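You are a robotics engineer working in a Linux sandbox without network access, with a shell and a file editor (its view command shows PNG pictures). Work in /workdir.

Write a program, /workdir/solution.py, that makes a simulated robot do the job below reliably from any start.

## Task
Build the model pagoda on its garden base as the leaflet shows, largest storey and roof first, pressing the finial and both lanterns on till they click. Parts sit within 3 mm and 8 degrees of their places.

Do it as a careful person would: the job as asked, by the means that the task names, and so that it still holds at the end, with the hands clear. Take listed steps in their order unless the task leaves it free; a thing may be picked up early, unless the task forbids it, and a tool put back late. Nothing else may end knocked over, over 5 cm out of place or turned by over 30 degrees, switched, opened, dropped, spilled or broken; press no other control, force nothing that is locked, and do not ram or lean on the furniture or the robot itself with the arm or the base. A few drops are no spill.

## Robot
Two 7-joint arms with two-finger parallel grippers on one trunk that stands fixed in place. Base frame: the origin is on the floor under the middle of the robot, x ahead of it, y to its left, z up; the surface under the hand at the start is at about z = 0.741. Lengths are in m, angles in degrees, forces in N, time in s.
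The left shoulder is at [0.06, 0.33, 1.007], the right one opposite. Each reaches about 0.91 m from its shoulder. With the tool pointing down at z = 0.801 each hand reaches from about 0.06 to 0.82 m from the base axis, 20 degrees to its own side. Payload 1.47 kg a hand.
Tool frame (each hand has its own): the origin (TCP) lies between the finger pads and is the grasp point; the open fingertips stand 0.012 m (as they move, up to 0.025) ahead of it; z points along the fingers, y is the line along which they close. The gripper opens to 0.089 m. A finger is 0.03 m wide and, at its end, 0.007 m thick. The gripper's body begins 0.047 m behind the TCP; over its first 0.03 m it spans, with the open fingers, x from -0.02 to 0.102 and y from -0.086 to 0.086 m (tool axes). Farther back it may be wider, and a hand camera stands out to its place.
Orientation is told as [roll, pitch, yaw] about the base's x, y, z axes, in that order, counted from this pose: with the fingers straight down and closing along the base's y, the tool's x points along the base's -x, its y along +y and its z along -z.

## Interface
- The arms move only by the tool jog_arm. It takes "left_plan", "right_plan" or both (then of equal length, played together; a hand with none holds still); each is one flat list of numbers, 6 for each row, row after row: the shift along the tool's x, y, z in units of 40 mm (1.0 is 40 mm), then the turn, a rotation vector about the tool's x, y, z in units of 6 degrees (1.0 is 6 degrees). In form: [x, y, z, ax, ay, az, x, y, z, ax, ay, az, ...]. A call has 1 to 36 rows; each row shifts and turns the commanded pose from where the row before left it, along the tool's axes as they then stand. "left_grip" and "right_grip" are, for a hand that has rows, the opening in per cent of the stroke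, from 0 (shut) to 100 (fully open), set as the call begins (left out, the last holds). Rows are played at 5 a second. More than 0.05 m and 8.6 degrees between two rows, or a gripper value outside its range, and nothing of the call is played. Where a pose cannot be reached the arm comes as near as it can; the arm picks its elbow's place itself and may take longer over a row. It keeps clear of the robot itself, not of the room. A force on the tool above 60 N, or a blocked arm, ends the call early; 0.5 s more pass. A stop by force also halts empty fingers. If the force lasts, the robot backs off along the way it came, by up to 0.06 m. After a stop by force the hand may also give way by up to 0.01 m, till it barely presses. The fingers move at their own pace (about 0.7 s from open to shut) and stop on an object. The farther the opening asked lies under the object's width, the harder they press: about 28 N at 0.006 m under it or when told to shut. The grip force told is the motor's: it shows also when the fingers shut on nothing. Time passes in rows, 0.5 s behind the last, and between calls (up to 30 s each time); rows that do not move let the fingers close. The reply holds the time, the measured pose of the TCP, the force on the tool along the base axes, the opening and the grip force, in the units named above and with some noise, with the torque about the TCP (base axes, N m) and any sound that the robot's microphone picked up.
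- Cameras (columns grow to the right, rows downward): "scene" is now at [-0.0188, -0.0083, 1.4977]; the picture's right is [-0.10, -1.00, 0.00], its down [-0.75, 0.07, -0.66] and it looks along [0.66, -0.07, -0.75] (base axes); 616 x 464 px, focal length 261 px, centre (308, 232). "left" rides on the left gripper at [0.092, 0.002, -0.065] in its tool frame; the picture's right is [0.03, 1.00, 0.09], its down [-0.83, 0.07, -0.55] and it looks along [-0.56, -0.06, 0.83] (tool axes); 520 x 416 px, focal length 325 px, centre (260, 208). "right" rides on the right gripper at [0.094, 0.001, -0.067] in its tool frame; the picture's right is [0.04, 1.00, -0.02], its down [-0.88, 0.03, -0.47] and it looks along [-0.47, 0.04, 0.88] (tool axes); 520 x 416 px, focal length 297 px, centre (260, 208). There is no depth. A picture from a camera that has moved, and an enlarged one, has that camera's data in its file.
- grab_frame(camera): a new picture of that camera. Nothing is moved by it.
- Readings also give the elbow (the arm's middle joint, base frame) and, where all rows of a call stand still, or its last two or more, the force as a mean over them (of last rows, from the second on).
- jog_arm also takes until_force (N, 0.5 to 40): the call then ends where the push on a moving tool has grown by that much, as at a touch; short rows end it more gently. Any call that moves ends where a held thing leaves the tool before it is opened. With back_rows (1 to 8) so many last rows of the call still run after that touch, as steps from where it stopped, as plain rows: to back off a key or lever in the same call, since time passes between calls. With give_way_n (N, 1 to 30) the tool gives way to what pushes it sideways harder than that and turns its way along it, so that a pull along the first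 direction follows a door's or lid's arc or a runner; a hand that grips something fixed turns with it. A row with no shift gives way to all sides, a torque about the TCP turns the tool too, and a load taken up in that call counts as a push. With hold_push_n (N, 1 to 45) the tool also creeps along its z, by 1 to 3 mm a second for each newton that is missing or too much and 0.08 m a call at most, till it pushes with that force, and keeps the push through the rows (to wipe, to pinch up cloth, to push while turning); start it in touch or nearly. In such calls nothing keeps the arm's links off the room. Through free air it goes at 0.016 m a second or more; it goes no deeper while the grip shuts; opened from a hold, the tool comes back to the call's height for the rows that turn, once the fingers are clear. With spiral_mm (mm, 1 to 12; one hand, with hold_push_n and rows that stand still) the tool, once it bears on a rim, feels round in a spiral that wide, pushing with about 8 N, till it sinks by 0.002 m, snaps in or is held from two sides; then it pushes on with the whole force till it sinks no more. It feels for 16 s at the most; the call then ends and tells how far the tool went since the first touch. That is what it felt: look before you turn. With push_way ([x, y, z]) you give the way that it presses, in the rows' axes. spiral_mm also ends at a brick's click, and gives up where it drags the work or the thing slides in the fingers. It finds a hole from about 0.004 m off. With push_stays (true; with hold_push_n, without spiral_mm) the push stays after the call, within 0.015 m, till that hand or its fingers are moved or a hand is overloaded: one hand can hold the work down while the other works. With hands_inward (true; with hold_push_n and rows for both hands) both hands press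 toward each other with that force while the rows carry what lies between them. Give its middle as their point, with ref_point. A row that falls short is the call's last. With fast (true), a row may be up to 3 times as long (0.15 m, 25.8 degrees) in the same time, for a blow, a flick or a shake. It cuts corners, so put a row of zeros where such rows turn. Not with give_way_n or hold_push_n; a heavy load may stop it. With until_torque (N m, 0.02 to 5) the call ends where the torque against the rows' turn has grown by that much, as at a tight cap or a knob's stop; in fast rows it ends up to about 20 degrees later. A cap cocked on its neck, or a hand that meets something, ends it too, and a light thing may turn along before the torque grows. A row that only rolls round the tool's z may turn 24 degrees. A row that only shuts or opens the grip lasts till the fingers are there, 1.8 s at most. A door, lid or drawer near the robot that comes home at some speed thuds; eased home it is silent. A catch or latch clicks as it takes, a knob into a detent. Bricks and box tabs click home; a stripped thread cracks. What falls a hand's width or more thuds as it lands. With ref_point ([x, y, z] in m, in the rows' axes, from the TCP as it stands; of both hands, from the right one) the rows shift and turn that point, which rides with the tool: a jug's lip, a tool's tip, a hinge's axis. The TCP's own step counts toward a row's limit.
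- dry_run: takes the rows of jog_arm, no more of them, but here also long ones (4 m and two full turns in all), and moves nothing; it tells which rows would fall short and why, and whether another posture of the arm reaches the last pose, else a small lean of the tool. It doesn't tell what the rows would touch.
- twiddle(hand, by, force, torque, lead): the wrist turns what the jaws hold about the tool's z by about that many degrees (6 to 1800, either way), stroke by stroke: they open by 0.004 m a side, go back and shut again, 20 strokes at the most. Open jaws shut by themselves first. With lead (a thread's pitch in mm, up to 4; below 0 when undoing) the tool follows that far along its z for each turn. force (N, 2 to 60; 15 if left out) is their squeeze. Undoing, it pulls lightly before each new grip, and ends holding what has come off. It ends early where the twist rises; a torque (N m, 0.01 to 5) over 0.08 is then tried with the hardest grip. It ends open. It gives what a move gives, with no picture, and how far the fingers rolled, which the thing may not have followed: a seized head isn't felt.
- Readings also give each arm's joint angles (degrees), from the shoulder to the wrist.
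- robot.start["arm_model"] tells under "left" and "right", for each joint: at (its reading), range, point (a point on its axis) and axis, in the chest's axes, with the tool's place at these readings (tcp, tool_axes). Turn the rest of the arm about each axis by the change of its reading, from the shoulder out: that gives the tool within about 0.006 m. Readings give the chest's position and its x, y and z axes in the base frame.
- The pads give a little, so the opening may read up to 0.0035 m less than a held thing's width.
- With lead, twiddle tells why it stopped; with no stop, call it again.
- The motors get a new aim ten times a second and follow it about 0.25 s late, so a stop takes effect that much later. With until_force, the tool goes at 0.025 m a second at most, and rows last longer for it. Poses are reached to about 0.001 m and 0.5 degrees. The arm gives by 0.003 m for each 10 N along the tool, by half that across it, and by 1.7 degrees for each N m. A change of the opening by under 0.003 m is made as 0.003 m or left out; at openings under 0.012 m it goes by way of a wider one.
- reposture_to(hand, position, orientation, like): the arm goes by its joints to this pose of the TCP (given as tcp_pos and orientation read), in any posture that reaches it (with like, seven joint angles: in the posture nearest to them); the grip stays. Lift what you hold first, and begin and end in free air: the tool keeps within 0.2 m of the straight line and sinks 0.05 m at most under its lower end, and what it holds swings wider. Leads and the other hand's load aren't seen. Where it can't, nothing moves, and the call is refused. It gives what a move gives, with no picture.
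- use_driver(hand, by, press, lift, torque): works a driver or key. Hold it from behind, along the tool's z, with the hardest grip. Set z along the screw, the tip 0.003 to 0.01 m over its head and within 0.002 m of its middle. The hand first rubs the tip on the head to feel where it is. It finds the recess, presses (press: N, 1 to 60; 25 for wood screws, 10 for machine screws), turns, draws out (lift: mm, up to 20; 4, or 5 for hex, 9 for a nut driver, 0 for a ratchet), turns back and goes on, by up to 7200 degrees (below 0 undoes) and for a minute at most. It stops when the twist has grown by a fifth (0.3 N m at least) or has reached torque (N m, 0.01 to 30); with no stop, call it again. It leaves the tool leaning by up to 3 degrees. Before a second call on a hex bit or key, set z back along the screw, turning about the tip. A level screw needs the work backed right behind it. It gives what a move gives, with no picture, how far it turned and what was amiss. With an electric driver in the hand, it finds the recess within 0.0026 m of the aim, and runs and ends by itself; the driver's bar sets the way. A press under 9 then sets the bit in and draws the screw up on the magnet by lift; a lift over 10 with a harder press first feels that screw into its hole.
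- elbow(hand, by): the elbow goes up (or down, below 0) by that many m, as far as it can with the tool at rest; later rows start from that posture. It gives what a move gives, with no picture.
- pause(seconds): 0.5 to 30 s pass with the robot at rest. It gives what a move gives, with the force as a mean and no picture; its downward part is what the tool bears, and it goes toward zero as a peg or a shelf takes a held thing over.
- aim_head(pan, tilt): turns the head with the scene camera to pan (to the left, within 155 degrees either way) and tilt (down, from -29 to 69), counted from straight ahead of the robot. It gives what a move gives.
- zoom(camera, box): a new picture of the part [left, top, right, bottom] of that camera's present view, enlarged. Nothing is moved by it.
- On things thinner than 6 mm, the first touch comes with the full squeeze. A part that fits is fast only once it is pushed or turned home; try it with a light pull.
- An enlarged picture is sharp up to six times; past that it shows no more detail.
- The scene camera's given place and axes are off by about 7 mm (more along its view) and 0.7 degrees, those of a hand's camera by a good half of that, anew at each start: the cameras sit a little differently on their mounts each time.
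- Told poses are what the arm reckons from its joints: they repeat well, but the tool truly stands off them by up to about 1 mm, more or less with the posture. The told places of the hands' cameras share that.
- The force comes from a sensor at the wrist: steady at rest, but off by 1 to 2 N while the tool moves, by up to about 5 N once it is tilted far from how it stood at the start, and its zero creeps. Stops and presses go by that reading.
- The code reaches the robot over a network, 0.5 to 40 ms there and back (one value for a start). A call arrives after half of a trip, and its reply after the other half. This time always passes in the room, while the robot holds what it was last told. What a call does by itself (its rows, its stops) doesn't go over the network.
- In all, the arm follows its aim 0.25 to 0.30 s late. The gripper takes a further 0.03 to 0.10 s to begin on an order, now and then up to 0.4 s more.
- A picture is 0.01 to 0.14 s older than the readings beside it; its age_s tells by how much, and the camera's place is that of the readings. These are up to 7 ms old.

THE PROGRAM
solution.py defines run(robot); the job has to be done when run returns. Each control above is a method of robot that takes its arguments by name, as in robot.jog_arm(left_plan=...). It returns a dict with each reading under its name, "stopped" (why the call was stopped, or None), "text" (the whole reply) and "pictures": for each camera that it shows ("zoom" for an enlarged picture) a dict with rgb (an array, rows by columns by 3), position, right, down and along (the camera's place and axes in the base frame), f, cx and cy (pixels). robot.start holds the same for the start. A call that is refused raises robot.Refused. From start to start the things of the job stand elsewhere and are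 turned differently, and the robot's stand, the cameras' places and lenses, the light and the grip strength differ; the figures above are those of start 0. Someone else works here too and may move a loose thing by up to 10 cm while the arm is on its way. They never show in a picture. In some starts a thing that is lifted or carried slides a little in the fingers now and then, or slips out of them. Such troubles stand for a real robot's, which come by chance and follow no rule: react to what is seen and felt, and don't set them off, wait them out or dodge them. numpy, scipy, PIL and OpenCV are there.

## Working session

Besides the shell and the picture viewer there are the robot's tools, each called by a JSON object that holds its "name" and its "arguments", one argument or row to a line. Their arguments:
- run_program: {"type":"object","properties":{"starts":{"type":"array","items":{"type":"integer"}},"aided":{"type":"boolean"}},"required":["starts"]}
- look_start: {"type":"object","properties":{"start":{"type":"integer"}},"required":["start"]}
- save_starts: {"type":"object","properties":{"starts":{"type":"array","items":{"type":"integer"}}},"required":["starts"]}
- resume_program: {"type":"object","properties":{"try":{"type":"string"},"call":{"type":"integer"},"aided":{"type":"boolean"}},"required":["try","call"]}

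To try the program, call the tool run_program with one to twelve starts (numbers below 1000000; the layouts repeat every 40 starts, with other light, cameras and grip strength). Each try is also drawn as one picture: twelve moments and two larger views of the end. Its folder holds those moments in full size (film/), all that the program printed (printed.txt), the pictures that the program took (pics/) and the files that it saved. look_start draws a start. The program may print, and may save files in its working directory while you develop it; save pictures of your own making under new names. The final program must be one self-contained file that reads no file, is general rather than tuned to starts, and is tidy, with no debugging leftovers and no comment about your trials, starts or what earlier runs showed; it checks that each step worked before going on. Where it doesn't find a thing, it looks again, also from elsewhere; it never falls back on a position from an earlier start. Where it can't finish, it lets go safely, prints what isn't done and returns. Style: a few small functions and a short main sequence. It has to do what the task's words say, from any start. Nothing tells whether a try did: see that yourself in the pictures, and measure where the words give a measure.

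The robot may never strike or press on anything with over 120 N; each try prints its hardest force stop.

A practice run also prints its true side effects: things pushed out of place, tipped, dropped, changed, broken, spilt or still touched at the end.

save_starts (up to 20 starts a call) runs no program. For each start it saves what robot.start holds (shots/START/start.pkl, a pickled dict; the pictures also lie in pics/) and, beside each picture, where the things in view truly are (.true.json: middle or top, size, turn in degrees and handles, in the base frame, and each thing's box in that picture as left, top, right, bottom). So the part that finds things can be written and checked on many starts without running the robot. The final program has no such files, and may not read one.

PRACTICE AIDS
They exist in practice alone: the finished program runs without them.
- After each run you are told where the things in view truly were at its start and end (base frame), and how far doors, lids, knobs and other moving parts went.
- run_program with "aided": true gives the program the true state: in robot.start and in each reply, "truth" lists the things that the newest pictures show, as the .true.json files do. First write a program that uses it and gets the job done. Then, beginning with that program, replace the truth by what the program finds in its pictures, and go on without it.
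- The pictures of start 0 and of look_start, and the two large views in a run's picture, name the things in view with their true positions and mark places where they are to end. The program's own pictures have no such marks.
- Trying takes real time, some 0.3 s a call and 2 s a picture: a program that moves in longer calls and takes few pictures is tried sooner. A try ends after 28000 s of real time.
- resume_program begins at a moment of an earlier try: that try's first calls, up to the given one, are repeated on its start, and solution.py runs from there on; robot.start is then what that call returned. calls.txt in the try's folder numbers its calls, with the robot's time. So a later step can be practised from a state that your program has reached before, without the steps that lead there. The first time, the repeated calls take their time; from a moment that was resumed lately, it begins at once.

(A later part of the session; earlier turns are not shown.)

View /workdir/pics/m.png

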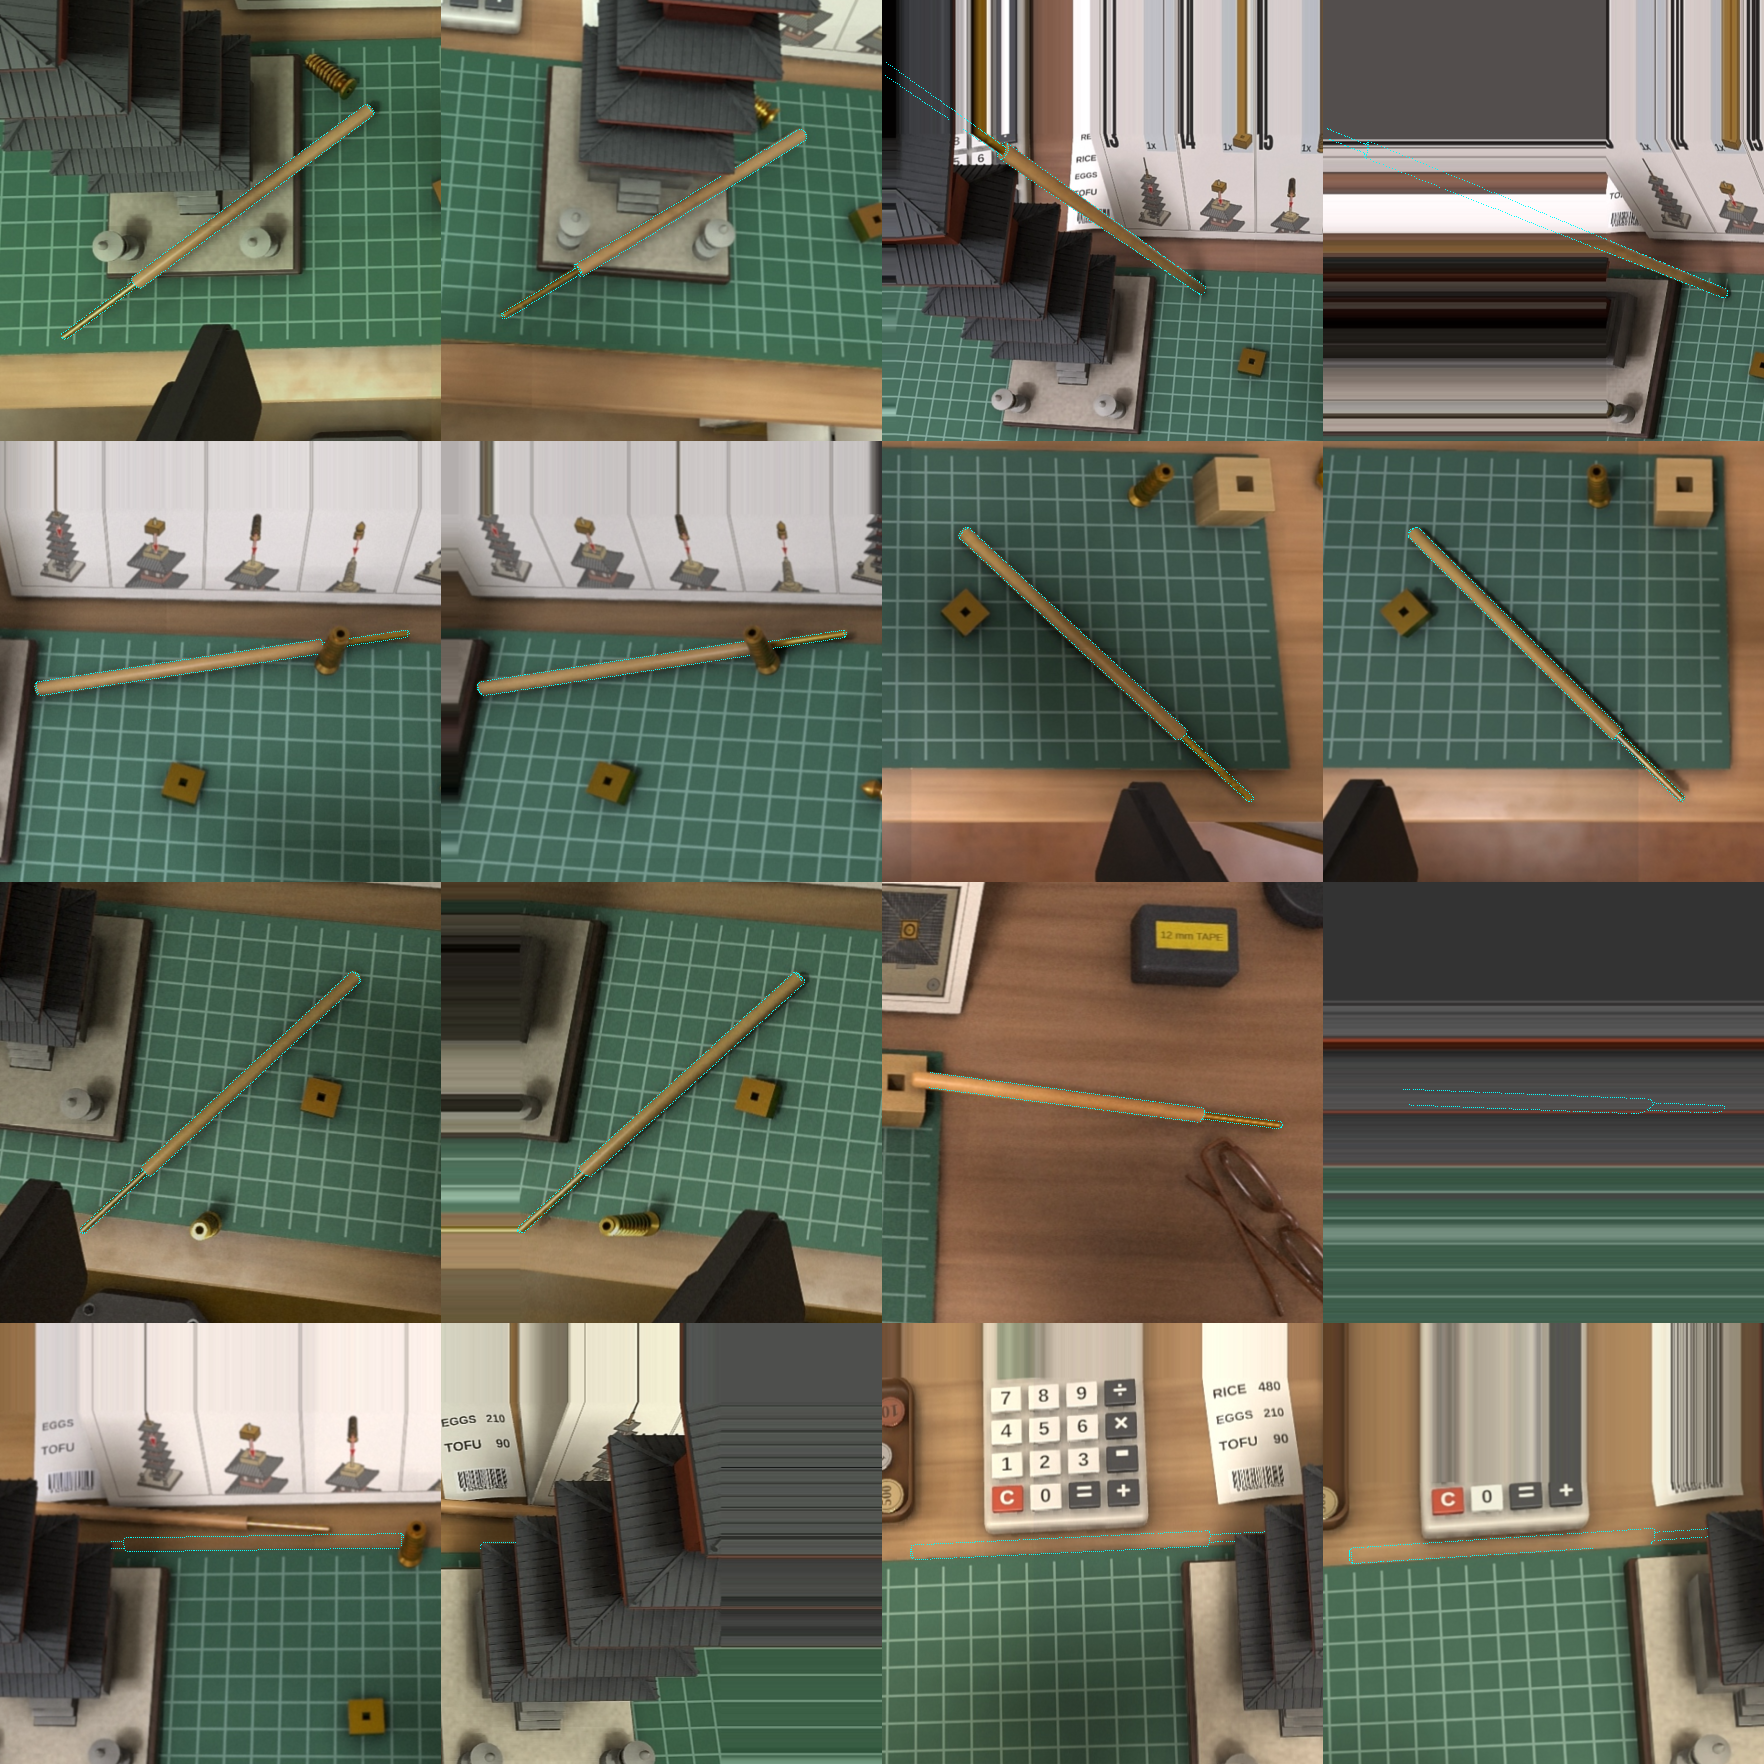

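```bash
cd /workdir && cp -r src bak/src_15 && wc -l src/*.py && cat src/k_main.py && cat src/j_act.py
```

```text
   168 src/a_geometry.py
   178 src/b_shapes.py
   187 src/c_vision.py
    99 src/c_vmatch.py
    97 src/d_kinematics.py
   304 src/e_robot.py
   155 src/f_setup.py
   290 src/g_survey.py
   125 src/h_look.py
   219 src/i_plan.py
   136 src/i_rescue.py
   342 src/j_act.py
   133 src/k_main.py
  2433 total
# ---------------------------------------------------------------- the job

def follow_base(rig, whole):
    """Notes any shift of the garden base, and with it of all that is built on it."""
    view, base = rig.head.close_up(whole, rig.base.centre(), 0.15), rig.base
    poses = [about(base, turn("z", yaw)) for yaw in sorted(range(-30, 31, 2), key=abs)]
    found = base.at(match(base, [view], poses, ball(0.11, 1.5 * MM), 1.5 * MM, rig.things)[1])
    score = settle(rig, found, [view], (3, 3, 0.01, 0.01, 0.01, 2))
    DBG('  base', score, untwist(inverse(base.pose) @ found.pose) * np.repeat([1000, 57.3], 3))
    SNAP('base', [view], [found], rig)
    if score > FAINT and np.any(np.greater(apart(base.pose, found.pose), (1.2 * MM, 1))):
        motion = found.pose @ inverse(base.pose)
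        for thing in (base, *rig.built):
            thing.pose = motion @ thing.pose


def check_model(rig):
    """Looks the model over with the head camera; an uppermost part that is not in its place no longer counts as built."""
    for arm in rig.arms:
        arm.retire()
    whole, seats = rig.head.whole(), places(rig)
    follow_base(rig, whole)
    buried = [thing for part in rig.built for thing in (seats[part].support, seats[part].guide)]
    for part in [part for part in rig.built if part not in buried and presence(rig, part, rig.head, whole) < ABSENT]:
        if all(np.linalg.norm(other.centre() - part.centre()) > other.radius for other in rig.loose()):
            inspect(rig, part)
            if part.pose is None or not seated(part, seats[part]):
                rig.built.remove(part)
                raise Trouble(f"the {part.name} is no longer in its place")


def locate(rig, part):
    """Finds just how a part lies, and where its neighbours are."""
    for _ in range(4):
        survey(rig, part)
        inspect(rig, part)
        if all(other.pose is not None or other in rig.unfound for other in rig.parts):
            return
    survey(rig, part)


def perform(rig, part, move):
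    if np.isinf(move.cost):
        raise Trouble(f"there is no room to grip the {part.name}")
    (carry_out if move.place else nudge)(rig, move)


def will_be_boxed_in(rig, part):
    """Whether a loose part will be hard to take once the parts before it are in their places."""
    if part.pose is None or np.linalg.norm(under(rig, part) - rig.base.pose[:3, 3]) > 0.18:
        return False
    seats, poses = places(rig), {other: other.pose for other in rig.parts[:rig.parts.index(part)]}
    for other in poses:
        other.pose = seats[other].pose()
    cost = plan(rig, part, seats[part]).cost
    for other, pose in poses.items():
        other.pose = pose
    return cost > HARD


def clear_site(rig):
    """Moves those parts away that the model would box in."""
    for part in rig.loose():
        for attempt in range(4):
            if not will_be_boxed_in(rig, part):
                break
            DBG('boxed in', part.name, part.pose)
            with contextlib.suppress(Trouble):
                locate(rig, part)
                perform(rig, part, plan_rescue(rig, part, attempt / 2))


def mount(rig, part, mishaps):
    """Gets a part to its place, by as many moves as that takes, and presses it home if it is to click."""
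    place = places(rig)[part]
    for _ in range(16):
        locate(rig, part)
        if mishaps:
            check_model(rig)
        if not seated(part, place):
            move = plan(rig, part, place)
            if move.cost + 2 * max(0, mishaps - 1) > HARD and not (part.long and upright(part)):
                rescue = plan_rescue(rig, part, mishaps)
                move = rescue if rescue.cost + 5 < move.cost + 2 * mishaps else move
            perform(rig, part, move)
            mishaps = 0
        if seated(part, place):
            if place.clicks and not rig.clicked:
                press(rig, part)
                part.pose = place.pose()
            rig.built, rig.clicked = [*rig.built, part], False
            return
    raise Trouble(f"the {part.name} could not be brought to its place")


def build(rig):
    """Mounts the parts in the leaflet's order and checks the model; a part that gives trouble is tried again."""
    mishaps = dict.fromkeys(rig.parts, 0)
    while True:
        try:
            for part in rig.parts:
                if part not in rig.built:
                    mount(rig, part, mishaps[part])
                    mishaps[part] += 1
            return check_model(rig)
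        except Trouble:
            DBG('TROUBLE', __import__('sys').exc_info()[1])
            mishaps[part] += 1
            if mishaps[part] > 6:
                raise


def twice_if_needed(step, *arguments):
    try:
        step(*arguments)
    except Trouble:
        DBG('TROUBLE', __import__('sys').exc_info()[1])
        step(*arguments)


def run(robot):
    rig = Rig(robot)
    try:
        twice_if_needed(get_ready, rig)
        twice_if_needed(survey, rig, rig.parts[0])
        clear_site(rig)
        build(rig)
    except Trouble as trouble:
        left = [name for name in kit() if name not in [part.name for part in rig.built]]
        print(f"Stopped, because {trouble}. Not done: {', '.join(left) or 'the last check'}.")
    for arm in rig.arms:
        with contextlib.suppress(Trouble):
            arm.retire()
# ---------------------------------------------------------------- taking, fitting and letting go

TOUCH, FIRM = 3, 46       # N


def opening(rig, part, tool, width):
    """How wide the fingers have room to open round a part."""
    gaps = np.array([2, 2.5, 3.5, 5, 7]) * MM
    costs = crowding(np.array([tool] * len(gaps)), width, gaps, rig.obstacles([part])) + MM / gaps
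    return width + 2 * gaps[costs.argmin()]


def empty(move):
    return move.arm.width < max(move.width - 5.5 * MM, 1.5 * MM)


def holds(move):
    return -3.5 * MM < move.arm.width - move.width < 1.5 * MM


def check_grip(move):
    if not holds(move):
        raise Trouble(f"the fingers do not hold the {move.part.name} as they should")


def approach(rig, move, width):
    """Brings the opened fingers down round the part, after a last look with the hand's own camera."""
    arm, part = move.arm, move.part
    arm.other.retire()
    arm.grip(width)
    rise = part.points()[:, 2].max() - (part.pose @ move.tool)[2, 3] + 2 * HOVER
    arm.travel(backed_off(part.pose @ move.tool, rise))
    whole, (focus, radius) = arm.camera.whole(), part.handle()
    views = [arm.camera.close_up(whole, focus, radius + 8 * MM)]
    score = settle(rig, part, views, (1.5, 1.5, 1, 0.1, 0.1, 0.3))
    DBG('  hover', score, part.pose, arm.pose)
    SNAP('hover', views, [part], rig)
    if score < ABSENT and share_in_view(rig, part, whole) > 0.6:
        raise Trouble(f"the {part.name} is no longer where it was")
    tool = part.pose @ move.tool
    arm.follow([backed_off(tool, height) for height in np.r_[rise - 5 * MM:0:-2.5 * MM, 0]], until_force=TOUCH)
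    DBG('  down', untwist(inverse(tool) @ arm.pose) * 1000)
    if apart(arm.pose, tool)[0] > 1.8 * MM:
        arm.slide(backed_off(arm.pose, rise), 5 * MM)
        raise Trouble(f"the fingers met something on their way to the {part.name}")


def sidestep(rig, arm):
    """The least level shift that gets a part just gripped out from under whatever overhangs it."""
    fixed, lift = rig.obstacles([arm.load]), np.linspace(0, 2 * HOVER, 8)[:, None] * UP

    def squeeze(aside, boxes):
        path = np.array([frame(spot) for spot in np.r_[np.linspace(0 * aside, aside, 5), aside + lift]])
        gaps = clearances(path[:, None] @ arm.pose @ boxes, fixed)
        return max(0, (np.minimum(gaps[0], 5 * MM) - gaps).max())

    if squeeze(np.zeros(3), arm.hold @ arm.load.boxes) < 4 * MM:
        return np.zeros(3)
    shifts = [turn("z", degrees)[:3, 0] * k * 8 * MM for k in range(7) for degrees in range(0, 360, 20)]
    return min(shifts, key=lambda aside: squeeze(aside, arm.carried_boxes()) + 0.02 * np.linalg.norm(aside))


def take(rig, move):
    """Grips the part and lifts it."""
    arm, part = move.arm, move.part
    approach(rig, move, opening(rig, part, part.pose @ move.tool, move.width))
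    arm.grip(max(0, move.width - 7 * MM))
    arm.load, arm.hold = part, inverse(arm.pose) @ part.pose
    if move.place.support is rig.mat and 2 * MM < move.width - arm.width < 6 * MM:
        move.width = arm.width
        arm.grip(move.width - 7 * MM)
    DBG('  gripped', move.width * 1000, arm.width * 1000, arm.reading("grasp_force"), arm.reading("contact_force"))
    check_grip(move)
    if not depth_in_place(rig, move) and (aside := sidestep(rig, arm)).any():
        DBG('  sidestep', aside * 1000)
        arm.slide(frame(aside + UP * 2 * MM) @ arm.pose, 2.5 * MM, until_force=TOUCH)
    arm.slide(shift(z=max(2 * HOVER, depth_in_place(rig, move))) @ arm.pose, 5 * MM, until_force=4 * TOUCH)
    check_grip(move)


def hand_over(move):
    """Holds the part out to the other hand, and lets go if that gets hold of it."""
    part, onward = move.part, move.onward
    move.arm.travel(tool_at(move, 0))
    check_grip(move)
    tool, away = part.pose @ onward.tool, part.pose[:3, 2] * PARTING
    onward.arm.grip(onward.width + 14 * MM)
    onward.arm.travel(frame(away) @ tool)
    onward.arm.slide(tool, 3 * MM, until_force=TOUCH)
    onward.arm.grip(onward.width - 7 * MM)
    DBG('  taken over', untwist(inverse(tool) @ onward.arm.pose) * 1000, onward.width * 1000, onward.arm.width * 1000, onward.arm.reading("contact_force"), move.arm.width * 1000)
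    if holds(onward):
        onward.arm.load, onward.arm.hold, move.arm.load = part, inverse(onward.arm.pose) @ part.pose, None
    spare, away = (move, -away) if onward.arm.load else (onward, away)
    spare.arm.grip(spare.width + 10 * MM)
    spare.arm.slide(frame(away) @ spare.arm.pose, 5 * MM)
    with contextlib.suppress(Trouble):
        spare.arm.retire()
    if spare is onward:
        raise Trouble(f"the {spare.arm.hand} hand did not get hold of the {part.name}")


def tool_at(move, height):
    """The tool's pose with the held part so far above its place."""
    return move.place.pose(height) @ inverse(move.arm.hold)


def height_of(move):
    return move.part.pose[2, 3] - move.place.pose()[2, 3]


def above_place(move):
    return np.linalg.norm((move.part.pose - move.place.pose())[:2, 3]) < HOVER


def clear_height(rig, place):
    """How far above a place its part is well clear of it, and of the pillar if that runs through it."""
    pins = [thing.top()[2] - place.pose()[2, 3] for thing in rig.built if thing.long and place.support in rig.built]
    return max([place.entry, *pins]) + HOVER


def depth_in_place(rig, move):
    """How far the part has to rise to be well clear of its place."""
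    return above_place(move) * max(0, clear_height(rig, move.place) - height_of(move))


def meeting(move):
    """Points round the mouth of a place and on the end of the part that goes to it."""
    part, mouth = move.part, move.place.pose(move.place.entry)
    end = part.mesh.points[part.mesh.points[:, 2] < 45 * MM]
    return np.r_[apply(shift(z=-8 * MM) @ mouth, end), apply(shift(z=max(0, height_of(move) - move.place.entry)) @ mouth, end)]


def look_on(move, points, eyes):
    """Takes the free hand to where its camera sees the points across these eyes' lines of sight, if it can."""
    arm, place = move.arm, move.place
    sweep = np.concatenate([shift(z=rise) @ arm.boxes() for rise in np.linspace(-height_of(move), HOVER, 4)])
    with contextlib.suppress(Trouble):
        vantage(arm.other, points, [move.part, place.support, place.guide], points.mean(0) - eyes, sweep)


def glance(arms, focus, radius):
    """A close-up and a whole view from each of these hands' cameras."""
    wholes = [arm.camera.whole() for arm in arms]
    return [(arm.camera.close_up(whole, focus, radius), whole) for arm, whole in zip(arms, wholes)]


def watch(rig, move, points):
    """Looks at the part with the hands' cameras, and trues its pose against what it is to sit on."""
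    arm, part, place = move.arm, move.part, move.place
    focus, radius = (points.min(0) + points.max(0)) / 2, np.ptp(points, axis=0).max() / 2 + 15 * MM
    pairs = glance([arm.other] * arm.other.faces(focus), focus, radius)
    if part.long and arm.load:
        look_on(move, points, [arm.eye, arm.other.eye])
        pairs += glance([arm.other], focus, radius)
    else:
        pairs += glance([arm], focus, radius)
    views = [view for pair in pairs for view in pair[:1 + part.long]]
    pivot, spreads = (arm.pose, (2, 0.5, 2, 1.5, 4, 1.5)) if arm.load else (frame(part.centre()), (1.5, 1.5, 2, 3, 3, 3))
    before = part.pose
    score = track(rig, part, views, pivot, spreads)
    near = [thing for thing in (rig.base, *rig.built) if np.linalg.norm(thing.centre() - focus) < radius + thing.radius]
    pin_in_sight = arm.load and height_of(move) > place.entry + 15 * MM
    freedoms = [(thing, thing.pose, (0.1, 0.1, 0.3, 0.1, 0.1, 0.1) if thing.long and pin_in_sight else (0.001,) * 6)
                for thing in near] + [(part, pivot, spreads)]
    views = fit(freedoms, views, rig.things)
    if part.shape.period == ROUND:
        part.pose = part.pose @ turn("z", -bearing((inverse(before) @ part.pose)[:3, 0]))
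    if arm.load:
        arm.hold = inverse(arm.pose) @ part.pose
    DBG('  watch', score, 'off', untwist(inverse(place.pose(place.entry if arm.load else 0)) @ part.pose) * np.repeat([1000, 57.3], 3), 'moved', untwist(inverse(pivot) @ part.pose @ inverse(before) @ pivot) * np.repeat([1000, 57.3], 3), 'support', [certainty(thing, views, rig.things) for thing in near], 'tip' if place.guide else '', place.guide.top() * 1000 if place.guide else '')
    SNAP('watch', views, [f[0] for f in freedoms], rig)
    if arm.load and part.shape.seat and all(certainty(thing, views, rig.things) < 0.8 * ABSENT for thing in near):
        raise Trouble(f"the {place.support.name} is not to be seen under the {part.name}")
    return score


def line_up(rig, move):
    """Brings the held part just over the mouth of its place, by sight."""
    arm, place = move.arm, move.place
    for _ in range(4):
        check_grip(move)
        if watch(rig, move, meeting(move)) < ABSENT:
            raise Trouble(f"the {move.part.name} is not to be seen between the fingers")
        if np.all(np.less(apart(arm.aim @ arm.hold, place.pose(place.entry + place.gap)), (1.5 * MM, 1.5))):
            return
        if place.gap < HOVER:
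            arm.slide(tool_at(move, place.entry + 17 * MM), 5 * MM, until_force=TOUCH)
        arm.slide(tool_at(move, place.entry + place.gap), 3 * MM, until_force=TOUCH)


def lower(move, ring):
    """Lowers the held part into its place, slowly at the mouth and at the end; where it catches, tries a hair aside,
    at spots round the first, second or third ring."""
    arm, place = move.arm, move.place
    hair = (0.5 * ring + 0.7 * move.part.long) * MM
    for aside in [shift()] + [frame(turn("z", degrees)[:3, 0] * hair) for degrees in range(0, 360, 120 // ring)]:
        heights = [height_of(move)]
        while heights[-1] > place.drop:
            midway = place.drop + 6 * MM < heights[-1] < place.entry - 12 * MM
            heights.append(max(place.drop, heights[-1] - (3 if midway else 1) * MM))
        stopped = arm.follow([aside @ tool_at(move, height) for height in heights], until_force=1.3 * TOUCH)
        DBG('  lower', bool(stopped), untwist(inverse(place.pose(height_of(move))) @ move.part.pose)[:2] * 1000, height_of(move) * 1000, arm.reading("contact_force"))
        check_grip(move)
        if height_of(move) < place.drop + 1.3 * MM:
            return True
        arm.slide(shift(z=3 * MM) @ arm.pose)
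    return False


def put(rig, move):
    """Carries the held part to its place and sets it in."""
    arm, part, place = move.arm, move.part, move.place
    arm.travel(tool_at(move, clear_height(rig, place)))
    check_grip(move)
    if place.support is rig.mat:
        return arm.slide(tool_at(move, place.drop), 2 * MM, until_force=TOUCH)
    look_on(move, meeting(move), [arm.eye])
    for ring in (1, 2, 3):
        line_up(rig, move)
        if lower(move, ring):
            return
        arm.slide(shift(z=place.entry + place.gap + 3 * MM - height_of(move)) @ arm.pose, 5 * MM)
    raise Trouble(f"the {part.name} does not go in")


def let_go(rig, move):
    """Opens the fingers and draws them up and away."""
    arm, part = move.arm, move.part
    arm.load = None
    arm.grip(opening(rig, part, arm.pose, max(move.width, arm.width)))
    arm.slide(backed_off(arm.pose, part.points()[:, 2].max() - arm.pose[2, 3] + 1.5 * HOVER), 6 * MM)


def bear_down(rig, arm):
    """Pushes straight down, harder and harder, till there is a click or the push is firm; then eases off.
    The arm is springy: it is steered back as it drifts aside, and the last part of a firm push comes in one stroke,
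    since the robot lets up soon after its tool lags far behind the aim."""
    straight, rest, pushed, stopped = arm.pose[:3, 3], arm.reading("contact_force"), np.zeros(3), None
    while not (rig.clicked or stopped):
        drift, force = straight - arm.pose[:3, 3], arm.reading("contact_force") - rest
        DBG('  press', drift * 1000, force)
        if drift[2] > 10 * MM or force[2] > FIRM - 2 or pushed[2] < -45 * MM:
            break
        step = np.r_[0.8 * (drift + 0.25 * MM * force)[:2], -2 * MM]
        if pushed[2] < -35 * MM:
            step = pushed * (FIRM / max(force[2], 25) - 1)
        stopped = arm.slide(frame(step) @ arm.aim, 40 * MM)
        pushed += step
    if not stopped:
        arm.slide(frame(arm.pose[:3, 3] - straight - pushed + UP * 2 * MM) @ arm.aim, 4 * MM)


def press(rig, part):
    """Presses on a part's point till it clicks. Fingers that have shut over the point stay shut, so as not to drag it."""
    move, seen = plan_press(rig, part), part.pose
    approach(rig, move, move.width)
    arm, part.pose = move.arm, seen
    bear_down(rig, arm)
    DBG('  eased', arm.reading("contact_force"), arm.width * 1000)
    if arm.width > 3 * MM:
        arm.grip(move.width + 8 * MM)
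    arm.slide(shift(z=1.3 * HOVER) @ arm.pose, 4 * MM)
    if not rig.clicked:
        raise Trouble(f"the {part.name} does not click")


def nudge(rig, move):
    """Shoves a part gently with the shut fingers."""
    arm, part = move.arm, move.part
    DBG('nudge', part.name, move.cost, part.pose @ move.tool, move.push * 1000)
    approach(rig, move, 0)
    start = arm.pose[:3, 3]
    arm.slide(frame(move.push) @ arm.aim, 2.5 * MM, until_force=2.5 * TOUCH)
    DBG('  nudged', (arm.pose[:3, 3] - start) * 1000, arm.reading("contact_force"))
    part.pose = frame(arm.pose[:3, 3] - start - unit(move.push) * 3 * MM) @ part.pose
    arm.slide(frame(-unit(move.push) * 2 * MM) @ arm.pose)
    arm.slide(shift(z=2.5 * HOVER) @ arm.pose, 4 * MM)


def seated(part, place):
    """Whether the part sits in its place; one with a guide would be far off if it had missed its hole or pin."""
    off = inverse(place.pose()) @ part.pose
    turned = part.shape.period != ROUND and abs(wrap(bearing(off[:3, 0]), part.shape.period)) > 5
    miss = apply(off, part.middle) - part.middle
    miss[2] -= np.clip(miss[2], 0, place.drop * place.clicks)
    leeway = (5, 5, 5 if part.long else 2.2) if place.guide else 2.2
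    return np.linalg.norm(miss / leeway) < MM and angle(off[:3, 2], UP) < 3 and not turned


def put_back(rig, move, origin):
    """Sets what the fingers still hold down where it came from; a part that has left them has to be found anew."""
    arm, part, tool = move.arm, move.part, origin @ move.tool
    if not empty(move) and apart(arm.pose, tool)[0] > 2 * HOVER:
        arm.slide(shift(z=depth_in_place(rig, move)) @ arm.pose, 5 * MM)
        with contextlib.suppress(Trouble):
            arm.travel(shift(z=2 * HOVER) @ tool)
            if part.long:
                lower(replace(move, place=Place(rig.holder, inverse(rig.holder.pose) @ origin, HOVER, drop=HOVER / 2)), 3)
    if not empty(move):
        arm.slide(shift(z=tool[2, 3] - arm.pose[2, 3]) @ arm.pose, 2 * MM, until_force=TOUCH)
    fallen = empty(move)
    let_go(rig, move)
    if fallen and above_place(move):
        part.pose = move.place.pose()
    elif fallen:
        part.pose = shift(z=rig.mat.pose[2, 3] - part.points()[:, 2].min()) @ part.pose
        rig.forget(part)


def straighten_tower(rig):
    """Notes that the pillar has drawn the storeys and roofs into line over the plinth."""
    for part in rig.built:
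        if part.shape.seat:
            part.pose = frame((rig.base.pose - part.pose)[:3, 3] * (1, 1, 0)) @ part.pose


def carry_out(rig, move):
    """Makes a move, and looks how the part then lies."""
    DBG('move', move.part.name, move.arm.hand, move.cost, 'tool', move.tool, 'to', move.place.pose())
    origin = move.part.pose
    try:
        take(rig, move)
        if move.onward:
            hand_over(move)
            move, origin = move.onward, move.onward.place.pose()
        put(rig, move)
    except Trouble:
        DBG('mishap', __import__('sys').exc_info()[1], move.arm.width * 1000, move.part.pose)
        if move.arm.load:
            put_back(rig, move, origin)
        raise
    let_go(rig, move)
    move.part.pose = shift(z=-height_of(move)) @ move.part.pose
    if move.part.long and move.place.guide:
        move.part.pose = move.place.pose()
        straighten_tower(rig)
    focus, radius = move.part.handle()
    if move.place.support is not rig.mat and watch(rig, move, focus + np.array([[-0.8], [0.8]]) * radius) < ABSENT:
        raise Trouble(f"the {move.part.name} did not stay where it was put")
    if (pin := move.place.guide) and pin.long and seated(move.part, move.place):
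        pin.pose = frame((move.part.top() - pin.top()) * (1, 1, 0)) @ pin.pose
```

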